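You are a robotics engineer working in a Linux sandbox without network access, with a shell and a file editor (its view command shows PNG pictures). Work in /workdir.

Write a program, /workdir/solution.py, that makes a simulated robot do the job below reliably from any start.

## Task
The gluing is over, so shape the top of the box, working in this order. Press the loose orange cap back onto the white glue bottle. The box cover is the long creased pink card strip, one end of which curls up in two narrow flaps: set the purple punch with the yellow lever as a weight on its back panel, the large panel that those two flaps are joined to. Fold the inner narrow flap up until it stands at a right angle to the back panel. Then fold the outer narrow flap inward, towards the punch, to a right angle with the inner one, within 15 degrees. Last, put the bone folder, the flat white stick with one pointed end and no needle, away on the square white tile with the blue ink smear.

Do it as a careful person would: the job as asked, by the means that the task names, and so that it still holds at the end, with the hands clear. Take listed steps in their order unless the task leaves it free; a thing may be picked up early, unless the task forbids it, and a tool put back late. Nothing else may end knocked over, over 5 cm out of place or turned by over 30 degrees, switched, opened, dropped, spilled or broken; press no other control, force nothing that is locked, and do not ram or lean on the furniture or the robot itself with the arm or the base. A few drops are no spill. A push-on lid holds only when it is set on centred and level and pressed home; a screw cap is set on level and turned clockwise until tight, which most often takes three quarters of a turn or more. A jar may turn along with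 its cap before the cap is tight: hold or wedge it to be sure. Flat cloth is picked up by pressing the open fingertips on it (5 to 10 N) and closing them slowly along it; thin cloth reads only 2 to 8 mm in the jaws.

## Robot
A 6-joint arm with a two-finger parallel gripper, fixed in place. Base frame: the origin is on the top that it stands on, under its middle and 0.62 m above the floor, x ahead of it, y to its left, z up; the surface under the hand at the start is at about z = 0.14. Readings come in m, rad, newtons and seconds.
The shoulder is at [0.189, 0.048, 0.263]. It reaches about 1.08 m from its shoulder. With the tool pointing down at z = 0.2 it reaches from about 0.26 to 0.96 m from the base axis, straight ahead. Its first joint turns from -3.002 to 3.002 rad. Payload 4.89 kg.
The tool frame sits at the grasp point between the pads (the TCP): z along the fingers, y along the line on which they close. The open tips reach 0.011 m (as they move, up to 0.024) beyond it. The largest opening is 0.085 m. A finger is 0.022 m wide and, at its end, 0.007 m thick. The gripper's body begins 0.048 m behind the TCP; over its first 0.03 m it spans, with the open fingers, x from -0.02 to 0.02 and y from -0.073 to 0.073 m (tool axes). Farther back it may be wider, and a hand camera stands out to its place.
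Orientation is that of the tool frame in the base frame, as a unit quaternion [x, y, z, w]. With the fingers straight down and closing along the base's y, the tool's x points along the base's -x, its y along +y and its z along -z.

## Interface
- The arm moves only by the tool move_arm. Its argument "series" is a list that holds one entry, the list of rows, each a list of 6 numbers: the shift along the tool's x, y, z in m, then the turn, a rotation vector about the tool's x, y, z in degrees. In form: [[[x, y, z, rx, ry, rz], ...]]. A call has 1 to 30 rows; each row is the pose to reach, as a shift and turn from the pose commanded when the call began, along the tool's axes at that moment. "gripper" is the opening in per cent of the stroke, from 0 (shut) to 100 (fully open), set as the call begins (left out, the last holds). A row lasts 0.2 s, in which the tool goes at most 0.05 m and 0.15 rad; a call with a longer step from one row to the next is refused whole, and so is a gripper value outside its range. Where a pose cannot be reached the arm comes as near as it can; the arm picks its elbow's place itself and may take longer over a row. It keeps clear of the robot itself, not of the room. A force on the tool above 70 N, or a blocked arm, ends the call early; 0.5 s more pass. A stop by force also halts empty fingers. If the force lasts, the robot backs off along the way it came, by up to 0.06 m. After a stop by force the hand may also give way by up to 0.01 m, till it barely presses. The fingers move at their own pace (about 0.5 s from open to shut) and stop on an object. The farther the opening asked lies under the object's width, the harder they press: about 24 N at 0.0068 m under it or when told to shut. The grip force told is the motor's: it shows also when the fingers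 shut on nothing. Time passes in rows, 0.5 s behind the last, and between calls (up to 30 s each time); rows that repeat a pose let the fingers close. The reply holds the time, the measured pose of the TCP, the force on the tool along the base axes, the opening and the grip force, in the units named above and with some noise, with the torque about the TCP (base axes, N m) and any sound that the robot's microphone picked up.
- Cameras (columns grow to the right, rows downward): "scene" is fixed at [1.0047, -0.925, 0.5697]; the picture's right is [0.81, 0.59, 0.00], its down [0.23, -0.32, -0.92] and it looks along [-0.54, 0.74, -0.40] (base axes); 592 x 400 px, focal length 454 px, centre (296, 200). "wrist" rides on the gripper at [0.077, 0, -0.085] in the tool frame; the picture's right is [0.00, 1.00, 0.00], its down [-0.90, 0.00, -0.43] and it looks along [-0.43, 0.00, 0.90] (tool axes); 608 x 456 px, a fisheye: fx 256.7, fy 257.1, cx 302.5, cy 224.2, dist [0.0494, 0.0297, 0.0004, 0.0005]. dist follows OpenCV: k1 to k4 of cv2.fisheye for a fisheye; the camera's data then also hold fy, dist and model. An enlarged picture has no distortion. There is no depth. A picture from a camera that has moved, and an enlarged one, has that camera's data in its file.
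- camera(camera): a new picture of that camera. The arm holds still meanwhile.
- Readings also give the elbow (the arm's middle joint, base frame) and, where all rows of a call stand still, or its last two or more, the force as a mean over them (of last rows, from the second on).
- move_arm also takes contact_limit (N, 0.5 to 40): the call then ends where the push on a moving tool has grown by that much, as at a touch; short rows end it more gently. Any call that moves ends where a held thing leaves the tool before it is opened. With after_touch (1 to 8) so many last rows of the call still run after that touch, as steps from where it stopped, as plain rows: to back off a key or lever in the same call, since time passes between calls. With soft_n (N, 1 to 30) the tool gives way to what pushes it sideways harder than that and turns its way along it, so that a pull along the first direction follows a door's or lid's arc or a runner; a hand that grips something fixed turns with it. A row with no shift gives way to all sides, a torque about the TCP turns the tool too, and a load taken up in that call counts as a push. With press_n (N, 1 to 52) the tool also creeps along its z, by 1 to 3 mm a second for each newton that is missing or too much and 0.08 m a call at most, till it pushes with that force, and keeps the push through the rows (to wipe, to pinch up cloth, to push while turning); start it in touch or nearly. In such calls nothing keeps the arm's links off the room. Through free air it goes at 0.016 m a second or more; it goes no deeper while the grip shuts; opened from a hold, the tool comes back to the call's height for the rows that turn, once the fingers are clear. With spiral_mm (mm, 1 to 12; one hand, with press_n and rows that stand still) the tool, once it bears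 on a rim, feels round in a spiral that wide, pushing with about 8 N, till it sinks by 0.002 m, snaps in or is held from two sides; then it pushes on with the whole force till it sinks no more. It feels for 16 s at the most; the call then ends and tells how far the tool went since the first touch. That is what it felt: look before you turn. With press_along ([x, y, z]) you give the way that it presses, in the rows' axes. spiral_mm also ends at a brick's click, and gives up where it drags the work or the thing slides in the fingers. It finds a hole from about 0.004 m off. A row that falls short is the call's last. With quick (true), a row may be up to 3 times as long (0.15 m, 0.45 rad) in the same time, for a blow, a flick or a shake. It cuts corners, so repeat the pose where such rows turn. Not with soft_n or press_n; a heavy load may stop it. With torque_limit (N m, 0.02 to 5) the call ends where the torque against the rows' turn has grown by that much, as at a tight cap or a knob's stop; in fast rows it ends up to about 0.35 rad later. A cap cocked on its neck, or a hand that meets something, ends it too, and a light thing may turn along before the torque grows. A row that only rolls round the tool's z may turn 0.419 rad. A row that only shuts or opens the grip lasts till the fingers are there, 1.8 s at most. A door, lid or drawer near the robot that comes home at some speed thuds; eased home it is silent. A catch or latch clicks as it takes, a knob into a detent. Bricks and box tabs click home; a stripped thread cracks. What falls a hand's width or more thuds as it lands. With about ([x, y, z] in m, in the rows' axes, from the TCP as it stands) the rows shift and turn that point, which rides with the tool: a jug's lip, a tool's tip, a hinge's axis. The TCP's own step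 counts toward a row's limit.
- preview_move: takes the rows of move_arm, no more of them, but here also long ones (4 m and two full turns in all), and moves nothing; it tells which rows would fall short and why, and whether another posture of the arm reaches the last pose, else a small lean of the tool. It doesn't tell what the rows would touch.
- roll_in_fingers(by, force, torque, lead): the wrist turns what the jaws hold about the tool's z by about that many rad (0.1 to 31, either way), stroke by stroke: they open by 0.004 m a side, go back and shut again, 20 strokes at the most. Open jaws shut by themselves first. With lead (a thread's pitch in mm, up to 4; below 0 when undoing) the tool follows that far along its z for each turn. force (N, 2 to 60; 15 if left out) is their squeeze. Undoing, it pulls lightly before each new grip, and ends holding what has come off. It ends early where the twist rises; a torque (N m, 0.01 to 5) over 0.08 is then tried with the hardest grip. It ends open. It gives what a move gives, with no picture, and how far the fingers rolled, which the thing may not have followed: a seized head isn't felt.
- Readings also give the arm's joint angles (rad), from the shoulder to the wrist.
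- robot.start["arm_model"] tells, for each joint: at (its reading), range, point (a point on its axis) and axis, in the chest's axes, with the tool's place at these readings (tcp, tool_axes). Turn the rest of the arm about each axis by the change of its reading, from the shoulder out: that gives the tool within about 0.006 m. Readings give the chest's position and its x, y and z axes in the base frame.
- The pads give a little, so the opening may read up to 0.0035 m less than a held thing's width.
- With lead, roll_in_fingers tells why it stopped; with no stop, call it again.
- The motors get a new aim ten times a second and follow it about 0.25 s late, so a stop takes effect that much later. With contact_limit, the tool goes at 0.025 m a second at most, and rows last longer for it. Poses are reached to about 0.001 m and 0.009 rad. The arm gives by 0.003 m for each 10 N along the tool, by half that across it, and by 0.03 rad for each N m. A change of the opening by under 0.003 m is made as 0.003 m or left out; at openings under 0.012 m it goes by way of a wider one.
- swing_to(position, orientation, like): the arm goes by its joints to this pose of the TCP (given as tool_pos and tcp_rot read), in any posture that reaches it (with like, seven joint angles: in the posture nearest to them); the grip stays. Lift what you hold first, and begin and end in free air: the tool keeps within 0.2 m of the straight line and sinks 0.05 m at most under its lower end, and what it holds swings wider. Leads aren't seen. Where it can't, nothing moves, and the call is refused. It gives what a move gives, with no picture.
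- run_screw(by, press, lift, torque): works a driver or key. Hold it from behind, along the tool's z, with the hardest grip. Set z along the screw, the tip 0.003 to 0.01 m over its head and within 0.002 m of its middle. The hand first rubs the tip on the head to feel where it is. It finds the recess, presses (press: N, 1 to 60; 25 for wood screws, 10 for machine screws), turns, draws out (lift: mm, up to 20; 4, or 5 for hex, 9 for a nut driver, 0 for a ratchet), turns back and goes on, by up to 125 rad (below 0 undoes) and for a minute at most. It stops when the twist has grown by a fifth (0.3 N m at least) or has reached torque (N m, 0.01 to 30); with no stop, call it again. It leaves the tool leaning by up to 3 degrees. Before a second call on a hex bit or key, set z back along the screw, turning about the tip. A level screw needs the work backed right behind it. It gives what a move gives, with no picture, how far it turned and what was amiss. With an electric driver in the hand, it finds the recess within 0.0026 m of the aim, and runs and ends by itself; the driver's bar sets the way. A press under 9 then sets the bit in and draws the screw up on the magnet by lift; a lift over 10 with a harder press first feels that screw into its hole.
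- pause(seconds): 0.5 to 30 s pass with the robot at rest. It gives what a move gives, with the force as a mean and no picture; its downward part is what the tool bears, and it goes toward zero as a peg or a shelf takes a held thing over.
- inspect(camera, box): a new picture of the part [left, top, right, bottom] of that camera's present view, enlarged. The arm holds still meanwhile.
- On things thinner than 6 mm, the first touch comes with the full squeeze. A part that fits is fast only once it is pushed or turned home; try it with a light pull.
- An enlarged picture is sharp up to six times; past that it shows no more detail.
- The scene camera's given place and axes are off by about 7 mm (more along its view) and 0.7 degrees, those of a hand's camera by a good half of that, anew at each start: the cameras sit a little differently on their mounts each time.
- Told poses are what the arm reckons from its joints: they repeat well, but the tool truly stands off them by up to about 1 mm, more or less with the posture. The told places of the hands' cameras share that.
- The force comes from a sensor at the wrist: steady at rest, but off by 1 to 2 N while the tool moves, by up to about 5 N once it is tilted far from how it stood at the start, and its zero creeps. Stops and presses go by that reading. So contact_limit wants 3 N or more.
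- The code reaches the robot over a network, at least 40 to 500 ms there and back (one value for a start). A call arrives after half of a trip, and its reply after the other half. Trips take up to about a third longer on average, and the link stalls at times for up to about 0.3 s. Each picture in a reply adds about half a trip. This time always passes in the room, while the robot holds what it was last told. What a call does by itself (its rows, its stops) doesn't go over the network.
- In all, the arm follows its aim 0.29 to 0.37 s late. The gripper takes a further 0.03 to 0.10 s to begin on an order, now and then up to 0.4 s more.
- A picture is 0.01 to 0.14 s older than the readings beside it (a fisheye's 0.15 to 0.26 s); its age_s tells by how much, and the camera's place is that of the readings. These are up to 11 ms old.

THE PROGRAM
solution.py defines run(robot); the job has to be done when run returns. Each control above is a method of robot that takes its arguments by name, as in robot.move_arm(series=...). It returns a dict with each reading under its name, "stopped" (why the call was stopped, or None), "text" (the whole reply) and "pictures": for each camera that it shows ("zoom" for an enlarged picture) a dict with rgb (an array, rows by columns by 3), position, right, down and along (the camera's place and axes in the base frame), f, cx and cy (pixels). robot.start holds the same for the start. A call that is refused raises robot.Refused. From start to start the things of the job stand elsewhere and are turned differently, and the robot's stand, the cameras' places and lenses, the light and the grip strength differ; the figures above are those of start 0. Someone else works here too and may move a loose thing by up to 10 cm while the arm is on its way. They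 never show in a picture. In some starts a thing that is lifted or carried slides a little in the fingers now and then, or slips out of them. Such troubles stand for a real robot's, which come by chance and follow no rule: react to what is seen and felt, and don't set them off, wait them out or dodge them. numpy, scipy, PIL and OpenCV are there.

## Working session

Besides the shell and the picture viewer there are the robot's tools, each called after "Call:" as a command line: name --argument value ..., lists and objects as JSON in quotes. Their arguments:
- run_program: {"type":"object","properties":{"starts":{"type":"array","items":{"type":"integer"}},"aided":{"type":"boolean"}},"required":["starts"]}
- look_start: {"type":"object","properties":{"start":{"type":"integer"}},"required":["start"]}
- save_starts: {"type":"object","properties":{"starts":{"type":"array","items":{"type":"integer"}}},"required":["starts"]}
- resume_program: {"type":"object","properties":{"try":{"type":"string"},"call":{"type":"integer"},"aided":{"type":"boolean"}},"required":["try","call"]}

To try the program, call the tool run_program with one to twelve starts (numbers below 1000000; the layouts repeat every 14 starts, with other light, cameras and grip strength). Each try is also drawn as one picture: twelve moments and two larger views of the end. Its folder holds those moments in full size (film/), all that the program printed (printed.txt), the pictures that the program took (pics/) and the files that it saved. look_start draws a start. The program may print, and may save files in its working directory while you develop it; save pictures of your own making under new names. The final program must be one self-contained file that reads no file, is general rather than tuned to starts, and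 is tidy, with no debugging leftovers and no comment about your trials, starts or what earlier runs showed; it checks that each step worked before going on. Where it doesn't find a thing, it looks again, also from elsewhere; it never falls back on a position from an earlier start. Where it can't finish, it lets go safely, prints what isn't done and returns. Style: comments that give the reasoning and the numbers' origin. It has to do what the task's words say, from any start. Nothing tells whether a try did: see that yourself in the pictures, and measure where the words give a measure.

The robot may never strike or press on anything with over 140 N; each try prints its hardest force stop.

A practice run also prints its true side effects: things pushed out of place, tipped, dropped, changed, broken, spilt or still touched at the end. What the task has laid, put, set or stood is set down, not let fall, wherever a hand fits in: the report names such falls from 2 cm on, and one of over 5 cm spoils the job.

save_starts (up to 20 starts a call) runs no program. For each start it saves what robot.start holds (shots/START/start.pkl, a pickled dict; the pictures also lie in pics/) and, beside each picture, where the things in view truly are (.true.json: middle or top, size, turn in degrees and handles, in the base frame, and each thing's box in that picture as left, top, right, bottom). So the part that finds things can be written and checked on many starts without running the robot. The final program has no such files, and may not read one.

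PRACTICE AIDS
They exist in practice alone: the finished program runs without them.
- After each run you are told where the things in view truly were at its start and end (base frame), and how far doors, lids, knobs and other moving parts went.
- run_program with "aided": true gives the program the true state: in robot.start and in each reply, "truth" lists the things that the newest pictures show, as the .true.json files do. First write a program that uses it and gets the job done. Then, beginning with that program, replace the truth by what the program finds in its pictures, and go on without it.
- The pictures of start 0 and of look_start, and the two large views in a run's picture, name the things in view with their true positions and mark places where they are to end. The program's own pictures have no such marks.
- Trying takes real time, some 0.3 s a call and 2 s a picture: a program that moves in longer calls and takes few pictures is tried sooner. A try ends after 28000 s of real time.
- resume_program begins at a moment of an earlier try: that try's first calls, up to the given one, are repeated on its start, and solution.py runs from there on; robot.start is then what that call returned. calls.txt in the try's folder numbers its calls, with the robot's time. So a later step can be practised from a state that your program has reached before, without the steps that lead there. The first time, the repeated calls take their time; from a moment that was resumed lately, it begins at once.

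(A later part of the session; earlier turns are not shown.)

```bash
cd /workdir && cat src/3_arm.py src/4_bench.py
```

```text
# ------------------------------------------------------------------------------------------------
# The arm.  Its lengths are those of robot.start["arm_model"].
# ------------------------------------------------------------------------------------------------
SHOULDER = np.array([0.06, 0.0, 0.263])     # where the first two joints' axes cross
ARM_LENGTH = 0.425 + 0.392                  # upper arm and forearm, stretched
SIDE_STEP = 0.134                           # the hand stands this far left of the arm's plane
WRIST_LINK, HAND_LENGTH = 0.100, 0.242
MOST_TWIST = 165                            # the last joint ends at 175 degrees
CAMERA, CAMERA_SLANT = np.array([0.077, 0.0, -0.085]), 25.5     # in the tool frame


@dataclass(frozen=True, eq=False)
class Pose(Frame):
    """A pose of the hand.  With no yaw and no pitch the fingers point down, close along the
    base's y, and the camera is on the robot's side.  A pitch below zero leans the tips away from
    the camera's side.  The line on which the fingers close is always level."""
    place: np.ndarray
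    yaw: float = 0.0
    pitch: float = 0.0

    @cached_property
    def axes(self):
        return turn(Z, self.yaw) @ np.diag([-1.0, 1.0, -1.0]) @ turn(Y, self.pitch)

    @staticmethod
    def like(frame):
        pitch = np.degrees(np.arctan2(frame.axes[2, 0], -frame.axes[2, 2]))
        return Pose(frame.place, heading(frame.axes[:, 1]) - 90, float(pitch))

    def putting(self, point, place):
        """The same attitude, with this point of the tool frame at that place."""
        return replace(self, place=place - self.axes @ point)

    @cached_property
    def bearing(self):
        """The first joint's angle."""
        wrist = self.world(-HAND_LENGTH * Z) - SHOULDER
        return heading(wrist) - np.degrees(np.arcsin(SIDE_STEP / max(np.hypot(*wrist[:2]), SIDE_STEP)))

    @property
    def twist(self):
        """The last joint's angle, near enough."""
        return wrap(self.yaw - self.bearing)

    @cached_property
    def wrist(self):
        """The middles of the two wrist housings and of the forearm's end."""
        centre, left = self.world(-HAND_LENGTH * Z), turn(Z, self.bearing) @ Y
        root = centre - WRIST_LINK * unit(np.cross(self.axes[:, 2], left))
        return np.array([centre, root, root - SIDE_STEP * left])

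    @property
    def slack(self):
        """How much the arm has to spare; 10 mm are kept back, as a stretched arm moves badly."""
        return ARM_LENGTH - 0.01 - np.linalg.norm(self.wrist[2] - SHOULDER)

    @property
    def reachable(self):
        return self.slack >= 0 and abs(self.twist) <= MOST_TWIST

    def raised(self, height):
        """The pose higher up, drawn in towards the robot as far as the arm's reach demands."""
        pose = self.shifted(height * Z)
        while pose.slack < 0:
            pose = pose.shifted((pose.slack - 0.001) * (turn(Z, pose.bearing) @ X))
        return pose


def between(poses, step, swing=7.0):
    """Poses along the way through these, at most `step` and `swing` apart, without the first.
    The hand turns the way round that its last joint allows."""
    way = []
    for one, two in zip(poses, poses[1:]):
        start, end = (np.r_[pose.place, pose.bearing + pose.twist, pose.pitch] for pose in (one, two))
        count = max(np.linalg.norm((end - start)[:3]) / step, np.hypot(*(end - start)[3:]) / swing)
        rows = np.linspace(start, end, max(1, int(np.ceil(count))) + 1)[1:]
        way += [Pose(row[:3], *row[3:]).raised(0) for row in rows]
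    return way


class Arm:
    """Turns poses into rows, and keeps the newest readings."""

    def __init__(self, robot):
        self.robot, self.readings = robot, robot.start
        self.snapped = False        # set whenever a snap is heard

    @property
    def hand(self):
        return Thing('hand', np.array(self.readings['tool_pos'], float),
                     Rotation.from_quat(self.readings['tcp_rot']).as_matrix())

    @property
    def pose(self):
        return Pose.like(self.hand)

    @property
    def opening(self):
        return round(float(np.clip(self.readings['gripper_width'], 0, FULL_OPENING)), 3)

    def follow(self, way, **options):
        """Go through the poses, a row each, and rest at the last.  Tells why it stopped, if so."""
        way = way + way[-1:]
        for first in range(0, len(way), 30):
            hand = self.hand
            rows = [[*hand.local(pose.place).tolist(),
                     *Rotation.from_matrix(hand.axes.T @ pose.axes).as_rotvec(degrees=True).tolist()]
                    for pose in way[first:first + 30]]
            self.readings = self.robot.move_arm(series=[rows], **options)
            self.snapped |= bool(re.search(r'heard.*(snap|click)', self.readings['text']))
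            if self.readings['stopped']:
                return self.readings['stopped']
        return None

    def move(self, *poses, step=0.04, **options):
        """Go through free air."""
        stopped = self.follow(between([self.pose, *poses], step), **options)
        if stopped or np.linalg.norm(self.pose.place - poses[-1].place) > 0.01:
            raise Setback(f'the arm did not get where it should ({stopped})')

    def feel(self, near, far, force):
        """Go to `near` and creep on to `far`, until something pushes back.  Tells if it did.
        Rows of 1.5 mm keep the overshoot, which comes of the arm's lag, to a few newtons."""
        way = between([self.pose, near], 0.005) + between([near, far], 0.0015)
        return self.follow(way, contact_limit=force) is not None

    def push(self, force):
        """Push straight down with up to this force; the arm gives by 0.3 mm for each newton."""
        deeper = self.pose.shifted(-(0.0003 * force + 0.004) * Z)
        if self.follow(between([self.pose, deeper], 0.001), contact_limit=force) is None:
            # Rows count from the commanded pose, so take back what the arm has given.
            self.follow([self.pose.shifted(self.pose.place - deeper.place)])

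    def set_opening(self, opening):
        self.follow([self.pose] * 3, gripper=100 * float(np.clip(opening / FULL_OPENING, 0, 1)))


# ------------------------------------------------------------------------------------------------
# Keeping clear
# ------------------------------------------------------------------------------------------------
AMPLE, SCANT = 0.015, 0.002     # more room than AMPLE is no better; less than SCANT is none


def cloud(things):
    """Points all over the things.  What lies as flat as the card's back panel is no obstacle."""
    return np.vstack([part.surface[part.surface[:, 2] > thing.place[2] + 0.003]
                      for thing in things for part in thing.parts] + [np.zeros((0, 3))])


def room(poses, parts, points):
    """The least gap, up to AMPLE, between the points and the parts riding with the hand or the
    arm's wrist, whose housings reach 60 mm from their middles."""
    least = AMPLE
    for pose in poses:
        local = pose.local(points)
        local = local[np.sum(local ** 2, axis=1) < 0.26 ** 2]
        for part in parts:
            least = part.gap(local, least) if least > 0 else least
        high = points[points[:, 2] > pose.wrist[:, 2].min() - 0.06 - AMPLE]
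        least = np.linalg.norm(high[:, None] - pose.wrist, axis=-1).min(initial=least + 0.06) - 0.06
    return least


def whole_hand(opening):
    return list(itertools.chain(*hand_parts(round(opening, 3))))


def column(pose):
    """The pose and the way straight down to it."""
    return [pose.raised(height) for height in (0, 0.015, 0.03, 0.06, 0.09, 0.12)]


def choose(options, room_for):
    """Of (cost, option) pairs, the option whose room less its cost is greatest; None if none has
    room.  A cost tells how much room one would give up to avoid the option."""
    best, best_worth = None, -np.inf
    for cost, option in sorted(options, key=lambda pair: pair[0]):
        if AMPLE - cost <= best_worth:
            break
        gap = room_for(option)
        if gap >= SCANT and gap - cost > best_worth:
            best, best_worth = option, gap - cost
    return best


@dataclass(frozen=True, eq=False)
class Grip:
    """A way to take a thing: where the tips' lowest edge is, in the thing's frame; the hand's yaw
    against the thing's; its pitch; and how far it is open on the way in."""
    spot: np.ndarray
    yaw: float
    pitch: float
    opening: float

    def on(self, thing):
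        edge = np.array([-FINGER_HALF * np.sign(self.pitch), 0, tip_reach(self.opening)])
        level = Thing(thing.shape, thing.place, turn(Z, thing.yaw))
        return Pose(thing.place, thing.yaw + self.yaw, self.pitch).putting(edge, level.world(self.spot))


# ------------------------------------------------------------------------------------------------
# What is where, and how things are moved
# ------------------------------------------------------------------------------------------------
NAMES = ('bottle', 'punch', 'card', 'tile', 'folder', 'cap')    # the plainest to find come first
FOUND = 0.45            # right sightings score 0.5 to 1, most wrong ones under 0.3
ALOFT = 0.19            # TCP above the table at which the tips clear the bottle by 30 mm
# Heights at which a load may be carried.  At the lowest, a slip does no harm, and the fingers
# pass over the fallen thing without dragging it along.
CARRYING = (0.04, 0.065, 0.16)

# Looking round: (x, y, height of the TCP above the table, yaw, pitch).  The first ring sees the
# reachable table from all sides, as the calibration needs; the second fills in between and beyond.
RINGS = [[(0.60, -0.20, 0.26, 0, 0), (0.74, -0.42, 0.22, 0, 0), (0.62, -0.38, 0.22, 90, -15),
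          (0.60, -0.30, 0.22, 0, -25), (0.62, -0.32, 0.23, -90, -10), (0.60, -0.36, 0.24, -170, 10)],
         [(0.60, -0.55, 0.22, -90, 0), (0.42, -0.50, 0.24, -30, 0), (0.42, -0.22, 0.26, 60, 0),
          (0.58, -0.10, 0.28, 60, -10), (0.80, -0.25, 0.24, 0, -10), (0.76, -0.50, 0.20, -40, -15)]]


class Moved(Exception):
    """Something stands elsewhere than when the plan was made, so a new plan is needed."""


@dataclass
class Load:
    name: str
    thing: Thing        # in the tool frame
    origin: Thing       # as it stood before it was taken
    width: float


def pose_for(held, goal):
    """The hand's pose that brings a thing, given in the tool frame, to the goal."""
    axes = goal.axes @ held.axes.T
    return Pose.like(Thing('hand', goal.place, axes)).putting(held.place, goal.place)


class Bench:
    """The table with its things as last seen, and the arm that looks at them and moves them."""

    def __init__(self, robot):
        self.robot, self.arm = robot, Arm(robot)
        self.table = 0.14           # as told; measured once the camera is calibrated
        self.mount = None
        self.things = {}
        self.held = None
        self.overview = []          # the pictures of the last look round

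    def others(self, *names):
        return [thing for name, thing in self.things.items() if name not in names]

    # --- looking

    def photograph(self):
        data = self.robot.camera(camera='wrist')['pictures']['wrist']
        return Picture(data, self.arm.hand, self.arm.opening,
                       np.zeros(6) if self.mount is None else self.mount)

    def sight(self, name, pictures, within=None):
        """The best sighting of a thing, from its last place and from guesses `within` of that."""
        last = self.things.get(name, Thing(name))
        seeds = [last] if name in self.things else []
        if within:
            seeds += guesses(name, last, pictures, self.table, within)
        if name == 'bottle':
            seeds = [replace(seed, shape=shape) for seed in seeds for shape in ('bottle', CAPPED)]
        # One picture alone cannot tell a bent crease from a shift.
        creases = (10, 5, 3, 3) if name == 'card' and len(pictures) > 1 else (0, 0, 0, 0)
        sightings = [fit(seed, pictures, on_table(name, creases), self.others(name)) for seed in seeds]
        # Where the bottle's top is out of view, it is taken to be as it was.
        return max(sightings, key=lambda each: each.score + 0.1 * (each.thing.shape == last.shape),
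                   default=Sighting(last, 0, 0))

    def find_all(self, pictures):
        """Search the pictures for every thing, and tell which are missing."""
        missing = []
        for name in NAMES:
            if name == 'cap' and self.cap_is_set():
                self.things.pop(name, None)
                continue
            sighting = self.sight(name, pictures, within=np.inf)
            if sighting.score > FOUND:
                self.things[name] = sighting.thing
            else:
                missing.append(name)
        return missing

    def cap_is_set(self):
        return any(thing.shape == CAPPED for thing in self.things.values())

    def measure_table(self, pictures):
        """The level at which the things' outlines agree best, seen from all sides."""
        levels = [fit(thing, pictures, np.vstack([on_table(name), freedom([0.01 * Z])]),
                      self.others(name)).thing.place[2] for name, thing in self.things.items()]
        self.table = float(np.median(levels or [self.table]))
        self.things = {name: thing.shifted((self.table - thing.place[2]) * Z)
                       for name, thing in self.things.items()}

    def survey(self):
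        """Look round until every thing is found."""
        pictures, missing = [], NAMES
        for ring in RINGS:
            for x, y, height, yaw, pitch in ring:
                self.travel(Pose(np.array([x, y, self.table + height]), yaw, pitch), FULL_OPENING)
                pictures.append(self.photograph())
            if self.mount is None:
                self.mount = calibrate(pictures, self.table)
                if self.mount is None:
                    continue
                for picture in pictures:
                    picture.set_mount(self.mount)
                self.find_all(pictures)
                self.measure_table(pictures)
            self.overview, missing = pictures, self.find_all(pictures)
            if not missing:
                return
        raise Setback('not found: ' + ', '.join(missing))

    def glance(self, *targets, refine=True):
        """Take a picture, in which the targets must be seen, and tell which things have moved.
        These are brought up to date; with `refine`, so are the targets."""
        picture = self.photograph()
        pictures, moved = [picture.past(self.held.thing) if self.held else picture], []
        for name, last in list(self.things.items()):
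            sighting = self.sight(name, pictures)
            if name in targets or (sighting.in_view > 0.3 and sighting.score < 0.6):
                elsewhere = self.sight(name, pictures, within=0.13)     # someone may move it by 0.1
                if elsewhere.score > max(FOUND, sighting.score + 0.1) and elsewhere.in_view > 0.4:
                    sighting = elsewhere
            seen = sighting.in_view > (0.15 if name in targets else 0.6)
            if seen and sighting.score > FOUND:
                # Single sightings of a thing at rest differ by up to 8 mm.
                if apart(sighting.thing, last) > 0.012:
                    moved.append(name)
                if name in moved or (refine and name in targets):
                    self.things[name] = sighting.thing
            elif name in targets and not (seen and sighting.score > 0.3):
                raise Setback(f'the {name} is not to be seen where it was')
        return moved

    def confirm(self, target, refine=True):
        """A last look before acting on a plan."""
        moved = self.glance(target, refine=refine)
        if moved:
            raise Moved(' and '.join(f'the {name}' for name in moved))

    # --- moving

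    def aloft(self, pose):
        return pose.raised(max(0.0, self.table + ALOFT - pose.place[2]))

    def rise(self):
        if self.arm.pose.place[2] < self.table + ALOFT - 0.005:
            self.arm.move(self.aloft(self.arm.pose))

    def travel(self, goal, opening):
        """With an empty hand: up, across above everything, and down to the goal."""
        self.rise()
        self.arm.move(self.aloft(goal), goal, gripper=100 * opening / FULL_OPENING)

    def room_to_take(self, name, grip, thing=None):
        pose = grip.on(thing or self.things[name])
        if not pose.reachable:
            return -np.inf
        return room(column(pose), whole_hand(grip.opening), cloud(self.others(name)))

    def approach(self, name, grip):
        """Come to 40 mm above the grip, looking from high up and again from there."""
        self.travel(self.aloft(grip.on(self.things[name])), grip.opening)
        for _ in range(2):
            self.confirm(name)
            self.arm.move(grip.on(self.things[name]).raised(0.04))
        return grip.on(self.things[name])

    def close_on(self, name, width):
        """Shut the fingers, and note how the thing sits in them: they centre and square it."""
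        self.arm.set_opening(width - 0.012)
        # The pads give by up to 3.5 mm.
        if not width - 0.006 < self.arm.opening < width + 0.004:
            raise Setback(f'the fingers closed to {self.arm.opening} m on the {name}')
        origin = self.things.pop(name)
        thing = origin.seen_from(self.arm.hand)
        if name != 'cap':
            across = thing.axes[:, 1] * np.sign(thing.axes[1, 1])
            thing = replace(thing, axes=Rotation.align_vectors([Y], [across])[0].as_matrix() @ thing.axes)
        self.held = Load(name, thing.shifted(-thing.place[1] * Y), origin, self.arm.opening)

    def pick(self, name, grip, width):
        pose = self.approach(name, grip)
        if self.arm.feel(pose, pose, force=5):
            raise Setback(f'the fingers met something on the way to the {name}')
        self.close_on(name, width)
        self.arm.move(self.arm.pose.raised(CARRYING[0]), step=0.01)

    def holding(self):
        return self.held is not None and self.arm.opening > self.held.width - 0.004

    def check_load(self):
        if not self.holding():
            raise Setback(f'the {self.held.name} slipped out')

    def carry(self, goal):
        """Bring the load to the goal, a pose above the place where it is to go.  It is kept low,
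        and goes round what stands in the way."""
        start, points = self.arm.pose, cloud(self.others())
        parts = whole_hand(self.arm.opening) + self.held.thing.parts

        def at_height(pose, height):
            underside = min(pose.world(part.corners)[:, 2].min() for part in self.held.thing.parts)
            return pose.raised(self.table + height - underside)

        options = []
        middle, straight = (start.place + goal.place) / 2, apart(start, goal)
        for height in CARRYING:
            ends = at_height(start, height), at_height(goal, height)
            if room(ends, parts, points) < SCANT:
                continue
            for shift in itertools.product(np.arange(-0.24, 0.25, 0.06), repeat=2):
                for turned in (ends[1], ends[0]):
                    via = replace(turned, place=np.r_[middle[:2] + shift, turned.place[2]])
                    detour = apart(start, via) + apart(via, goal) - straight
                    cost = 0.1 * height + 0.02 * detour + 0.001 * (turned is ends[0])
                    if via.slack >= 0:
                        options.append((cost, [ends[0], via, ends[1], goal]))
        route = choose(options, lambda route: room(between(route[:3], 0.015, 10), parts, points))
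        if route is None:
            raise Setback(f'there is no free way for the {self.held.name}')
        self.arm.move(*route, step=0.02)
        self.check_load()

    def note_left(self, level):
        name, thing = self.held.name, self.held.thing.riding(self.arm.hand)
        self.things[name] = Thing(name, np.r_[thing.place[:2], level], turn(Z, thing.yaw))
        self.held = None

    def release(self, level):
        """Leave the load standing at this level: open the fingers by 6 mm a side, and rise."""
        self.note_left(level)
        self.arm.set_opening(self.arm.opening + 0.016)
        self.arm.move(self.arm.pose.raised(0.03), step=0.015)
        self.rise()

    def set_down(self, goal):
        """Lower the load until it stands, and let go.  It may have slid down in the fingers."""
        pose = pose_for(self.held.thing, goal)
        touched = self.arm.feel(pose.raised(0.006), pose.shifted(-0.008 * Z), force=4)
        self.check_load()
        if not touched or self.arm.pose.place[2] > pose.place[2] + 0.02:
            raise Setback(f'the {self.held.name} did not come to stand where it should')
        self.release(goal.place[2])

    def let_go(self):
        """After a setback: put what is still held back where it came from, or else down where it
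        is, and rise."""
        if self.holding():
            try:
                self.arm.move(self.arm.pose.raised(0.01))
                self.carry(pose_for(self.held.thing, self.held.origin).raised(CARRYING[0]))
                self.set_down(self.held.origin)
            except Setback:
                if self.holding():
                    floor = pose_for(self.held.thing, self.held.origin).place[2] - 0.01
                    pose = self.arm.pose
                    self.arm.feel(pose, pose.shifted((floor - pose.place[2]) * Z), force=4)
        if self.held:
            # The next search begins where the hand last had it.
            self.note_left(self.table)
        self.arm.set_opening(self.arm.opening + 0.012)
        self.rise()
```

```bash
cd /workdir && cat src/5_job.py; cat dev/tail.py dev/build.sh dev/s.sh
```

```text
# ------------------------------------------------------------------------------------------------
# The job
# ------------------------------------------------------------------------------------------------
class Job(Bench):
    def __init__(self, robot):
        super().__init__(robot)
        self.cap_home = False
        self.flaps = None           # the two flaps' angles, while they are known from close by
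        self.overbend = [0.0, 0.0]  # how far each has to be bent past square to stay square

    # --- the cap

    def cap_is_home(self):
        return self.cap_home

    def cap_grip(self):
        """From above, by the upper 17 mm; leaning only where reach demands it."""
        cap, bottle = self.things['cap'], self.things['bottle']
        grips = [(2e-5 * abs(yaw) + 4e-4 * abs(pitch),
                  Grip(0.0125 * Z - bool(pitch) * FINGER_HALF * turn(Z, yaw - cap.yaw) @ X,
                       yaw - cap.yaw, pitch, 0.04))
                 for yaw in range(-180, 180, 15) for pitch in (0, -15, -25)]
        above_nozzle = replace(cap, place=bottle.place + (BOTTLE_HEIGHT + 0.015) * Z)
        return choose(grips, lambda grip: self.room_to_take('cap', grip)
                      if grip.on(above_nozzle).reachable else -np.inf)

    def fit_held_cap(self):
        hand = self.arm.hand
        ways = freedom([0.002 * hand.axes[:, 0], 0.004 * hand.axes[:, 2]], [4 * hand.axes[:, 1]])
        sighting = fit(self.held.thing.riding(hand), [self.photograph()], ways)
        self.debug = sighting

    def set_cap(self):
        """Put it over the nozzle and push, as hard as the fingers can without sliding down it."""
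        self.cap_home = False
        grip = self.cap_grip()
        if grip is None:
            raise Setback('there is no room to take the cap')
        self.pick('cap', grip, CAP_WIDTH)

        def seated():
            axes = turn(Z, self.held.thing.riding(self.arm.hand).yaw)
            seat = self.things['bottle'].place + CAP_SEAT * Z
            return pose_for(self.held.thing, Thing('cap', seat, axes))

        clear = BOTTLE_HEIGHT - CAP_SEAT + 0.012
        self.fit_held_cap()
        self.carry(seated().raised(clear))
        for _ in range(3):
            moved = self.glance('bottle')
            self.arm.move(seated().raised(clear))
            if 'bottle' not in moved:
                break
        self.fit_held_cap()
        pose, self.arm.snapped = seated(), False
        touched = self.arm.feel(pose.raised(0.008), pose.shifted(-0.008 * Z), force=4)
        self.check_load()
        if not touched or self.arm.pose.place[2] > pose.place[2] + 0.01:
            raise Setback('the cap did not go over the nozzle')
        for force in (12, 22):
            if not self.arm.snapped:
                self.arm.push(force)
        self.cap_home = self.arm.snapped
        self.release(self.things['bottle'].place[2] + CAP_SEAT)
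        del self.things['cap']
        self.glance('bottle')
        if not self.cap_is_set():
            raise Setback('the cap is not on the bottle')

    def press_cap(self):
        """Where no snap was heard: press on the cap's top with the shut tips."""
        def room_for(grip):
            return self.room_to_take('bottle', grip)

        bottle, top = self.things['bottle'], (CAP_SEAT + CAP_HEIGHT) * Z
        grip = choose([(2e-5 * abs(yaw) + 4e-4 * abs(pitch), Grip(top, yaw - bottle.yaw, pitch, 0))
                       for yaw in range(-180, 180, 30) for pitch in (0, -10)], room_for)
        if grip is None:
            raise Setback('there is no room to press on the cap')
        pose = self.approach('bottle', grip)
        self.arm.snapped = False
        if not self.arm.feel(pose.raised(0.008), pose.shifted(-0.006 * Z), force=4):
            raise Setback('the fingers missed the cap')
        # Push fits take 45 N at the most.
        for force in (25, 38, 50):
            if not self.arm.snapped:
                self.arm.follow([self.arm.pose] * 12, press_n=force)
        self.cap_home = self.arm.snapped or self.arm.pose.place[2] < pose.place[2] + 0.002
        self.arm.follow(between([self.arm.pose, self.arm.pose.raised(0.04)], 0.005))
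        self.rise()
        self.glance('bottle')

    # --- the punch

    def punch_is_on(self):
        """It must bear on the back panel; while the flaps are down, also leave them room."""
        if self.flaps is None:
            self.measure_flaps()
        card = self.things['card']
        x, y, _ = card.local(self.things['punch'].place)
        return (-0.003 if card.creases[0] < 50 else -0.015) < x < 0.025 and abs(y) < 0.02

    def room_on_panel(self, held, goal):
        pose = pose_for(held, goal)
        if not pose.reachable:
            return -np.inf
        card = cloud([self.things['card']])
        raised = card[card[:, 2] > self.table + 0.009]
        return min(room(column(pose), whole_hand(FULL_OPENING) + held.parts,
                        cloud(self.others('punch', 'card'))),
                   room(column(pose), whole_hand(FULL_OPENING), raised))

    def punch_goal(self, held):
        """On the back panel, 20 mm from the hinge to leave the flaps free, the lever away from them."""
        card = self.things['card']
        goals = [(0.8 * abs(y) + 0.5 * abs(x - 0.006) + 3e-5 * abs(yaw) + 0.001 * (yaw % 90 != 0),
                  Thing('punch', card.world([x, y, CARD_THICKNESS]), turn(Z, card.yaw + yaw)))
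                 for x in (0.002, 0.006, 0.012) for y in (-0.008, 0, 0.008) for yaw in range(-90, 91, 30)]
        return choose(goals, lambda goal: self.room_on_panel(held, goal))

    def punch_grip(self):
        """Across its sides, clear of the lever.  A leaning hand passes a bottle close by."""
        punch = self.things['punch']

        def room_for(grip):
            gap = self.room_to_take('punch', grip)
            if gap < SCANT:
                return gap
            held = punch.seen_from(grip.on(punch))
            goal = self.punch_goal(held)
            return min(gap, self.room_on_panel(held, goal)) if goal else -np.inf

        grips = []
        for yaw, pitch, x in itertools.product((0, 180), (0, -15, 15, -30, 30), (0, -0.007, 0.007)):
            edge = x + np.sign(pitch) * np.cos(np.radians(yaw)) * FINGER_HALF
            grips.append((2e-4 * abs(pitch) + 0.3 * abs(x) + 0.001 * (yaw == 180),
                          Grip(np.array([edge, 0, 0.010 - 2e-4 * abs(pitch)]), yaw, pitch, FULL_OPENING)))
        return choose(grips, room_for)

    def set_punch(self):
        grip = self.punch_grip()
        if grip is None:
            raise Setback('there is no room to take the punch')
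        self.pick('punch', grip, PUNCH_WIDTH)
        for _ in range(3):
            goal = self.punch_goal(self.held.thing)
            if goal is None:
                raise Setback('there is no room to set the punch down')
            self.carry(pose_for(self.held.thing, goal).raised(CARRYING[0]))
            if not self.glance('card', refine=False):
                break
        self.set_down(goal)
        self.flaps = None
        self.glance('punch')

    # --- the flaps

    def flap_views(self):
        """A pose on either side from which the camera sees the flaps aslant."""
        card, points = self.things['card'], cloud(self.others())
        target = card.world(HINGE + 0.025 * Z)
        ray = turn(Y, 12 - CAMERA_SLANT) @ Z    # 12 degrees off the camera's axis: clear of the tips
        for side in (1, -1):
            views = [(1e-4 * abs(yaw - 60) + 2e-4 * (pitch + 30) + 0.05 * distance,
                      Pose(target, card.yaw + side * yaw, pitch).putting(CAMERA + distance * ray, target))
                     for yaw in range(20, 121, 10) for pitch in (-30, -15, 0) for distance in (0.18, 0.24)]
            view = choose(views, lambda view: room(column(view), whole_hand(0), points) - 0.01
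                          if view.reachable else -np.inf)
            if view:
                yield view

    def measure_flaps(self):
        pictures = []
        for view in list(self.flap_views()):
            self.travel(view, 0)
            pictures.append(self.photograph())
        if not pictures:
            raise Setback('there is no room to look at the flaps')
        card, ways = self.things['card'], freedom([0.005 * X, 0.005 * Y], [3 * Z], (15, 15, 1, 1))
        seeds = [replace(card, creases=card.creases + (0, more, 0, 0)) for more in (0, -20, 20)]
        best = max((fit(seed, pictures, ways, self.others('card')) for seed in seeds),
                   key=lambda sighting: sighting.score)
        if best.score < 0.55:
            raise Setback('the flaps are not to be seen where they were')
        self.things['card'], self.flaps = best.thing, best.thing.creases[:2]

    def inner_is_up(self):
        # Folding the outer flap draws the inner one along by about 2 degrees.
        return abs(self.flaps[0] - 89) < (9 if self.outer_is_folded() else 5.5)

    def outer_is_folded(self):
        return 83 < self.flaps[1] < 101

    def stroke(self, spots, pitch, edge, expected):
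        """Draw the shut fingertips' edge towards the punch (1), their middle (0) or their other
        edge (-1) through these spots, which are given from the middle of the hinge in the card's
        axes.  Then measure the flaps, which should stand at the expected angles."""
        card, points = self.things['card'], cloud(self.others('card', 'folder', 'punch'))
        ways = []
        for facing, aside in itertools.product((1, -1), (0, -0.01, 0.01, -0.02, 0.02)):
            hand = Pose(card.place, card.yaw + 90 * (1 - facing), facing * pitch)
            tip = np.array([-facing * edge * FINGER_HALF, 0, tip_reach(0)])
            ways.append((0.002 * (1 - facing) + 0.3 * abs(aside),
                         [hand.putting(tip, card.world(HINGE + spot + aside * Y)) for spot in spots]))
        way = choose(ways, lambda way: room(way + column(way[0]), whole_hand(0), points)
                     if all(pose.reachable for pose in way) else -np.inf)
        if way is None:
            raise Setback('there is no room to fold the flap')
        self.flaps = None
        self.travel(self.aloft(way[0]), 0)
        self.confirm('punch', refine=False)     # from here, the hand hides most of the card
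        self.arm.move(way[0].raised(0.025))
        self.things['card'] = replace(card, creases=np.r_[expected, card.creases[2:]])
        # A crease gives at under 1 N, so whatever is felt is something else.
        if self.arm.follow(between([self.arm.pose, *way], 0.003), contact_limit=10):
            raise Setback('the fingers met something hard at the flaps')
        self.arm.move(self.arm.pose.raised(0.04), step=0.02)
        self.measure_flaps()

    def learn_overbend(self, flap):
        """The stroke itself may miss by 5 degrees; what is missing beyond that has sprung back."""
        short = 90 - self.flaps[flap]
        self.overbend[flap] = float(np.clip(self.overbend[flap] + short - np.clip(short, -5, 5), 0, 20))

    def fold_inner(self):
        inner, outer = self.flaps

        def arc(radius, first, last):
            count = int(abs(last - first) / 4) + 2
            return [radius * flap_direction(angle) for angle in np.linspace(first, last, count)]

        if inner > 90:
            # Too far: push it back by the outer flap's free edge, 3 mm under the tips' corner.
            spots = [INNER_FLAP * flap_direction(angle) + OUTER_FLAP * flap_direction(angle + outer)
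                     - 0.003 * Z for angle in np.linspace(inner, 91, 6)]
            self.stroke([spots[0] + 0.005 * X, *spots, spots[-1] + 0.005 * X], 0, -1, (90, outer))
            return
        # The outer crease is the weaker one, so the push must stay at or under it: first at the
        # crease itself, which keeps the tips above a folder lying there, then 4 mm below it.
        spots, aim = [], 88 + self.overbend[0]      # 2 degrees are the card's and the pads' skin
        if inner < 45:
            spots = arc(INNER_FLAP, max(inner + 2, 24), 54)
            spots = [spots[0] - 0.012 * X, *spots, spots[-1] - 0.012 * X]
            aim += 4                                # over a long stroke, the card creeps by 2 mm
        sweep = arc(0.030, max(inner - 20, 35), aim)
        self.stroke([*spots, *sweep, sweep[-1] - 0.015 * X], -12, 1, (90, outer))
        self.learn_overbend(0)

    def fold_outer(self):
        inner, outer = self.flaps
        if outer > 90:
            raise Setback('the outer flap is folded too far')
        # The flat of the tips follows the free edge round, so that it pushes square to the flap.
        spots = [INNER_FLAP * flap_direction(inner) + OUTER_FLAP * flap_direction(inner + angle)
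                 for angle in np.linspace(outer - 8, 86 + self.overbend[1], 12)]
        self.stroke(spots, 0, 0, (inner, 90))
        self.learn_overbend(1)

    # --- the folder

    def folder_is_away(self):
        spot = self.things['tile'].local(self.things['folder'].place)
        return np.abs(spot[:2]).max() < 0.03

    def folder_grip(self, folder):
        """Across its width, near its middle; the hand may lean along it to gain reach."""
        grips = [(4e-4 * abs(pitch) + 0.2 * abs(x + 0.005) + 0.3 * abs(y) + 0.1 * (0.036 - opening)
                  + 1e-5 * abs(Pose(folder.place, folder.yaw + yaw).twist),
                  Grip(np.array([x, y, 0.0015]), yaw, pitch, opening))
                 for yaw in (0, 180) for pitch in (0, -12, 12, -24, 24, -33, 33)
                 for x in (-0.005, 0.01, -0.02, 0.022, -0.032)
                 for y, opening in ((0, 0.036), (0, 0.03), (0.003, 0.034), (-0.003, 0.034))]
        return choose(grips, lambda grip: self.room_to_take('folder', grip, folder))

    def touch_table(self, pose):
        """Bring the tips down to the pose's place until they touch, then lift them 1.5 mm.  They
        may land a little higher, on card or on a mat."""
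        if not self.arm.feel(pose.raised(0.002), pose.shifted(-0.007 * Z), force=4):
            raise Setback('the fingers found no table')
        if self.arm.pose.place[2] > pose.place[2] + 0.01:
            raise Setback('the fingers met something beside the folder')
        self.arm.move(replace(pose, place=np.r_[pose.place[:2], self.arm.pose.place[2] + 0.0015]))

    def nudge(self):
        """Where to set the shut tips behind one end of the folder, and how far to draw it in.
        That brings it nearer and turns it along the arm, so that a leaning hand can take it."""
        folder, points = self.things['folder'], cloud(self.others('folder'))
        side = np.sign(folder.axes[:, 1] @ (folder.place - SHOULDER))
        inward, options = -side * folder.axes[:, 1], []
        for x, length, pitch in itertools.product((-0.055, 0.055), (0.03, 0.05, 0.07, 0.09),
                                                  (-10, -22, -30, -37)):
            # A stick pushed at x swings about the point at which its friction balances.
            arm = np.sign(x) * np.hypot(x, FOLDER_LENGTH / 2)
            pivot = folder.world((x - arm) * X)
            swings = [turn(Z, -side * np.degrees(np.arctan(gone / arm)))
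                      for gone in np.linspace(0, length, 6)]
            stages = [replace(folder, place=pivot + swing @ (folder.place - pivot),
                              axes=swing @ folder.axes) for swing in swings]
            slack = max(Grip(np.zeros(3), yaw, -24, 0.036).on(stages[-1]).slack for yaw in (0, 180))
            grip = Grip(np.array([x, side * (FOLDER_WIDTH / 2 + 0.012), 0.0015]), side * 90, pitch, 0)
            options.append((0.02 * length + 1e-4 * abs(pitch) + max(0, 0.015 - slack),
                            (grip, (length + 0.008) * inward, stages)))

        def room_for(option):
            grip, draw, stages = option
            way = between([grip.on(folder), grip.on(folder).shifted(draw)], 0.015)
            swept = min(part.gap(points, AMPLE) for part in stages[-1].parts + stages[3].parts)
            return min(self.room_to_take('folder', grip), room(way, whole_hand(0), points), swept)

        return choose(options, room_for)

    def nudge_folder(self):
        option = self.nudge()
        if option is None:
            raise Setback('the fingers cannot get at the folder')
        grip, draw, stages = option
        self.touch_table(self.approach('folder', grip))
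        self.arm.follow(between([self.arm.pose, self.arm.pose.shifted(draw)], 0.005), contact_limit=10)
        self.arm.move(self.arm.pose.shifted(-0.012 * unit(draw)), step=0.005)
        self.things['folder'] = stages[-1]
        self.rise()
        self.glance('folder')

    def draw_out(self):
        """Lift the folder; where the card overhangs it, slide it out first."""
        start, points = self.arm.pose.raised(0.002), cloud(self.others())
        parts = whole_hand(self.arm.opening) + self.held.thing.parts
        options = [(0.1 * length, [start, start.shifted(length * turn(Z, way) @ X)])
                   for length in (0, 0.02, 0.04, 0.06, 0.08) for way in range(0, 360 if length else 1, 30)]

        def room_for(way):
            if way[1].slack < 0 or room(between(way, 0.005), parts, points) < 0.001:
                return -np.inf
            return room(between([way[1].raised(0.006), way[1].raised(0.045)], 0.005), parts, points)

        way = choose(options, room_for) or [start]
        self.arm.move(*way, way[-1].raised(CARRYING[0]), step=0.008)

    def clutter(self):
        """Points near the tile that may be solid: no picture shows bare table through them."""
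        plan, tile, points = Plan(0.006), self.things['tile'], []
        for height in (0.015, 0.035, 0.06):
            spots = plan.points(self.table + height)
            off = np.abs(tile.local(spots)[..., :2]).max(axis=-1)
            solid = plan.share(self.overview, 'bare', self.table + height) < 0.05
            points.append(spots[solid & (off > TILE_SIDE / 2) & (off < 0.2)])
        return np.vstack(points)

    def tile_goal(self):
        """The middle of the tile.  The folder is longer than the tile, so it is turned the way in
        which its ends and the hand come near the least of what stands around."""
        tile, held, clutter = self.things['tile'], self.held.thing, self.clutter()
        parts, options = whole_hand(self.arm.opening + 0.016) + held.parts, []
        for yaw in range(0, 360, 15):
            goal = Thing('folder', tile.place + TILE_HEIGHT * Z, turn(Z, tile.yaw + yaw))
            pose = pose_for(held, goal)
            near = sum(np.sum(part.heights(pose.local(clutter)).max(axis=1) < 0.02) for part in parts)
            options.append((1e-4 * near + 2e-5 * abs(yaw % 90 - 45)
                            + 1e-5 * abs(pose.bearing + pose.twist - self.arm.pose.bearing - self.arm.pose.twist), goal))
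        return choose(options, lambda goal: room(column(pose_for(held, goal)), parts, cloud(self.others('tile')))
                      if pose_for(held, goal).reachable else -np.inf)

    def put_folder_away(self):
        grip = self.folder_grip(self.things['folder'])
        if grip is None:
            self.nudge_folder()
            return
        self.flaps = None       # they are checked once more at the end
        self.touch_table(self.approach('folder', grip))
        self.close_on('folder', FOLDER_WIDTH)
        self.draw_out()
        for _ in range(3):
            goal = self.tile_goal()
            if goal is None:
                raise Setback('there is no room at the tile')
            self.carry(pose_for(self.held.thing, goal).raised(CARRYING[0] - TILE_HEIGHT))
            if not self.glance('tile', refine=False):
                break
        self.set_down(goal)
        self.glance('tile', 'folder')


def run(robot):
    job = Job(robot)
    steps = [('set the cap on the glue bottle', job.cap_is_set, job.set_cap),
             ('press the cap home', job.cap_is_home, job.press_cap),
             ('set the punch on the back panel', job.punch_is_on, job.set_punch),
             ('fold the inner flap up', job.inner_is_up, job.fold_inner),
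             ('fold the outer flap inward', job.outer_is_folded, job.fold_outer),
             ('put the bone folder on the tile', job.folder_is_away, job.put_folder_away)]
    attempts, due, lost = [0] * len(steps), 0, True
    while attempts[due] < 8:
        try:
            if lost:
                job.let_go()
                job.survey()
                job.flaps, lost = None, False
            # Every step is checked anew each time, as a later one may have undone it.
            for due, (_, is_done, do) in enumerate(steps):
                if not is_done():
                    do()
                    break
            else:
                job.rise()
                print('All steps are done.')
                return
        except Moved as change:
            print(f'{steps[due][0]}: planning anew, as {change} moved')
        except (Setback, robot.Refused) as trouble:
            print(f'{steps[due][0]}: {trouble}')
            lost = True
        attempts[due] += 1
    try:
        job.let_go()
    except (Setback, robot.Refused) as trouble:
        print(f'while letting go: {trouble}')
    print('Not done: ' + '; '.join(text for text, _, _ in steps[due:]))


# ---- development only
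import pickle, time, traceback
_OUT=[]; _print=print
def print(*a): _OUT.append(' '.join(map(str,a))+'\n')
_N={'cap':('glue bottle cap',0,0.015),'bottle':('glue bottle',0,0.066),'punch':('corner punch',90,0.0152),'card':('box cover back panel',-90,0.001),'folder':('bone folder',0,0.0035),'tile':('ink mixing tile',0,0.0037)}
_J=[]; _LOG=[]; _T={}; _seen={}
def _note(r,call):
    for t in r.get('truth',[]):
        o=_T.get(t['name']); held=_J and _J[0].held and _N[_J[0].held.name][0]
        if o and t['name'] in [v[0] for v in _N.values()] and t['name']!=held:
            d=np.array(t.get('centre',t.get('top')))-o.get('centre',o.get('top'))
            if np.abs(d).max()>0.012: print('   TRUTH',call,r.get('time_s'),t['name'],'now',t.get('centre',t.get('top')),'by',np.round(d,3),'tilt',t.get('tilt'))
        _T[t['name']]=t
    if r.get('stopped') and 'changed by as much' not in r['stopped']: print('   STOP',call,r['stopped'][:150])
    for l in r.get('text','').splitlines():
        if l.startswith('heard'): print('   ',call,l,r.get('time_s'))
class _Spy:
    def __init__(s,r): s.r=r; s.start=r.start; s.Refused=r.Refused; s.n=0; s.last=r.start
    def __getattr__(s,k):
        def f(**kw):
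            r=getattr(s.r,k)(**kw); s.n+=1; _note(r,s.n)
            if 'tool_pos' in r:
                s.last=r; h=_J and _J[0].held; t=h and [t for t in r.get('truth',[]) if t['name']==_N[h.name][0]]
                if t:
                    t=t[0]; d=np.r_[Rotation.from_quat(r['tcp_rot']).inv().apply(np.array(t['centre'])-r['tool_pos'])*1e3,t.get('tilt',0)]
                    if _seen.get('h') is not h: _seen.update(h=h,d=d,l=d)
                    if np.abs(d-_seen['l']).max()>2.2: print('   SLIDE',s.n,r['time_s'],h.name,np.round(d-_seen['d'],1),r['tool_pos']); _seen['l']=d
            if k=='camera': _LOG.append(dict(n=s.n,pic=r['pictures'].get('wrist'),truth=dict(_T),tool={q:s.last[q] for q in('tool_pos','tcp_rot','gripper_width')}))
            return r
        return f
def _err(n,th):
    k,dy,dz=_N[n]; t=_T.get(k)
    if t is None: return '%s@%s y%.0f'%(n,np.round(th.place,3).tolist(),th.yaw)+(str(np.round(th.creases[:2],1)) if n=='card' else '')
    c=np.array(t.get('centre',t.get('top'))); d=(th.world([0,0,dz])-c)*1e3
    sym={'cap':1e-9,'bottle':1e-9,'tile':90}.get(n,360)
    o='%s(%.1f %.1f %.1f y%.0f'%(n,*d,(th.yaw-t['yaw']-dy+sym/2)%sym-sym/2)
    if t.get('tilt') or th.tilt>1: o+=' tilt %.0f/%s'%(th.tilt,t.get('tilt'))
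    if n=='card': o+=' %.1f/%s %.1f/%s'%(th.creases[0],_T.get('box top flap',{}).get('now'),th.creases[1],_T.get('flowered closing flap',{}).get('now'))
    return o+')'
def _wrap(cls,name,show):
    f=getattr(cls,name)
    def g(self,*a,**k):
        t0=time.process_time(); res=None
        try:
            res=f(self,*a,**k); return res
        finally:
            try: print('%3d %s'%(self.robot.n,name),show(self,a,res),'[%.0fs]'%(time.process_time()-t0) if time.process_time()-t0>3 else '')
            except Exception as e: print(name,'?',repr(e))
    setattr(cls,name,g)
_P=lambda p:'%s y%.0f p%.0f'%(np.round(p.place,4).tolist(),p.yaw,p.pitch)
_wrap(Bench,'survey',lambda s,a,r:' '.join(_err(n,t) for n,t in s.things.items())+' table %.4f'%s.table)
_wrap(Bench,'glance',lambda s,a,r:'moved %s '%(r,)+' '.join(_err(n,s.things[n]) for n in a))
_wrap(Job,'fit_held_cap',lambda s,a,r:_err('cap',s.held.thing.riding(s.arm.hand))+' fit '+_err('cap',s.debug.thing)+' %.2f'%s.debug.score)
_wrap(Bench,'close_on',lambda s,a,r:'%s %s w%.4f '%(a[0],_P(s.arm.pose),s.arm.readings['gripper_width']))
_wrap(Bench,'carry',lambda s,a,r:_P(s.arm.pose))
_wrap(Job,'measure_flaps',lambda s,a,r:_err('card',s.things['card']))
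_wrap(Job,'stroke',lambda s,a,r:_P(s.arm.pose))
_wrap(Arm,'feel',lambda s,a,r:'%s above far by %.1f'%(r,(s.pose.place[2]-a[1].place[2])*1e3))
_wrap(Job,'__init__',lambda s,a,r:_J.append(s))
_run=run
def run(robot):
    try: _run(_Spy(robot))
    except Exception: traceback.print_exc(); print(traceback.format_exc())
    open('out.txt','w').write(''.join(_OUT)); _print(_OUT[-1])
    pickle.dump(_LOG,open('log.pkl','wb'))
cd /workdir; cat src/*.py > solution.py; [ "$1" = final ] || cat dev/tail.py >> solution.py; python3 -c "import ast;ast.parse(open('solution.py').read())"; python3 -m pyflakes solution.py 2>/dev/null; wc -l solution.py
# short digest of the logs of a run
for d in /workdir/runs/$1_start*; do echo == $d; grep -v -E "glance moved \[\]|feel|carry \[|stroke|__init|close_on|fit_held|heard: thud|survey bottle|measure_fl" $d/out.txt | cut -c1-200; done
```

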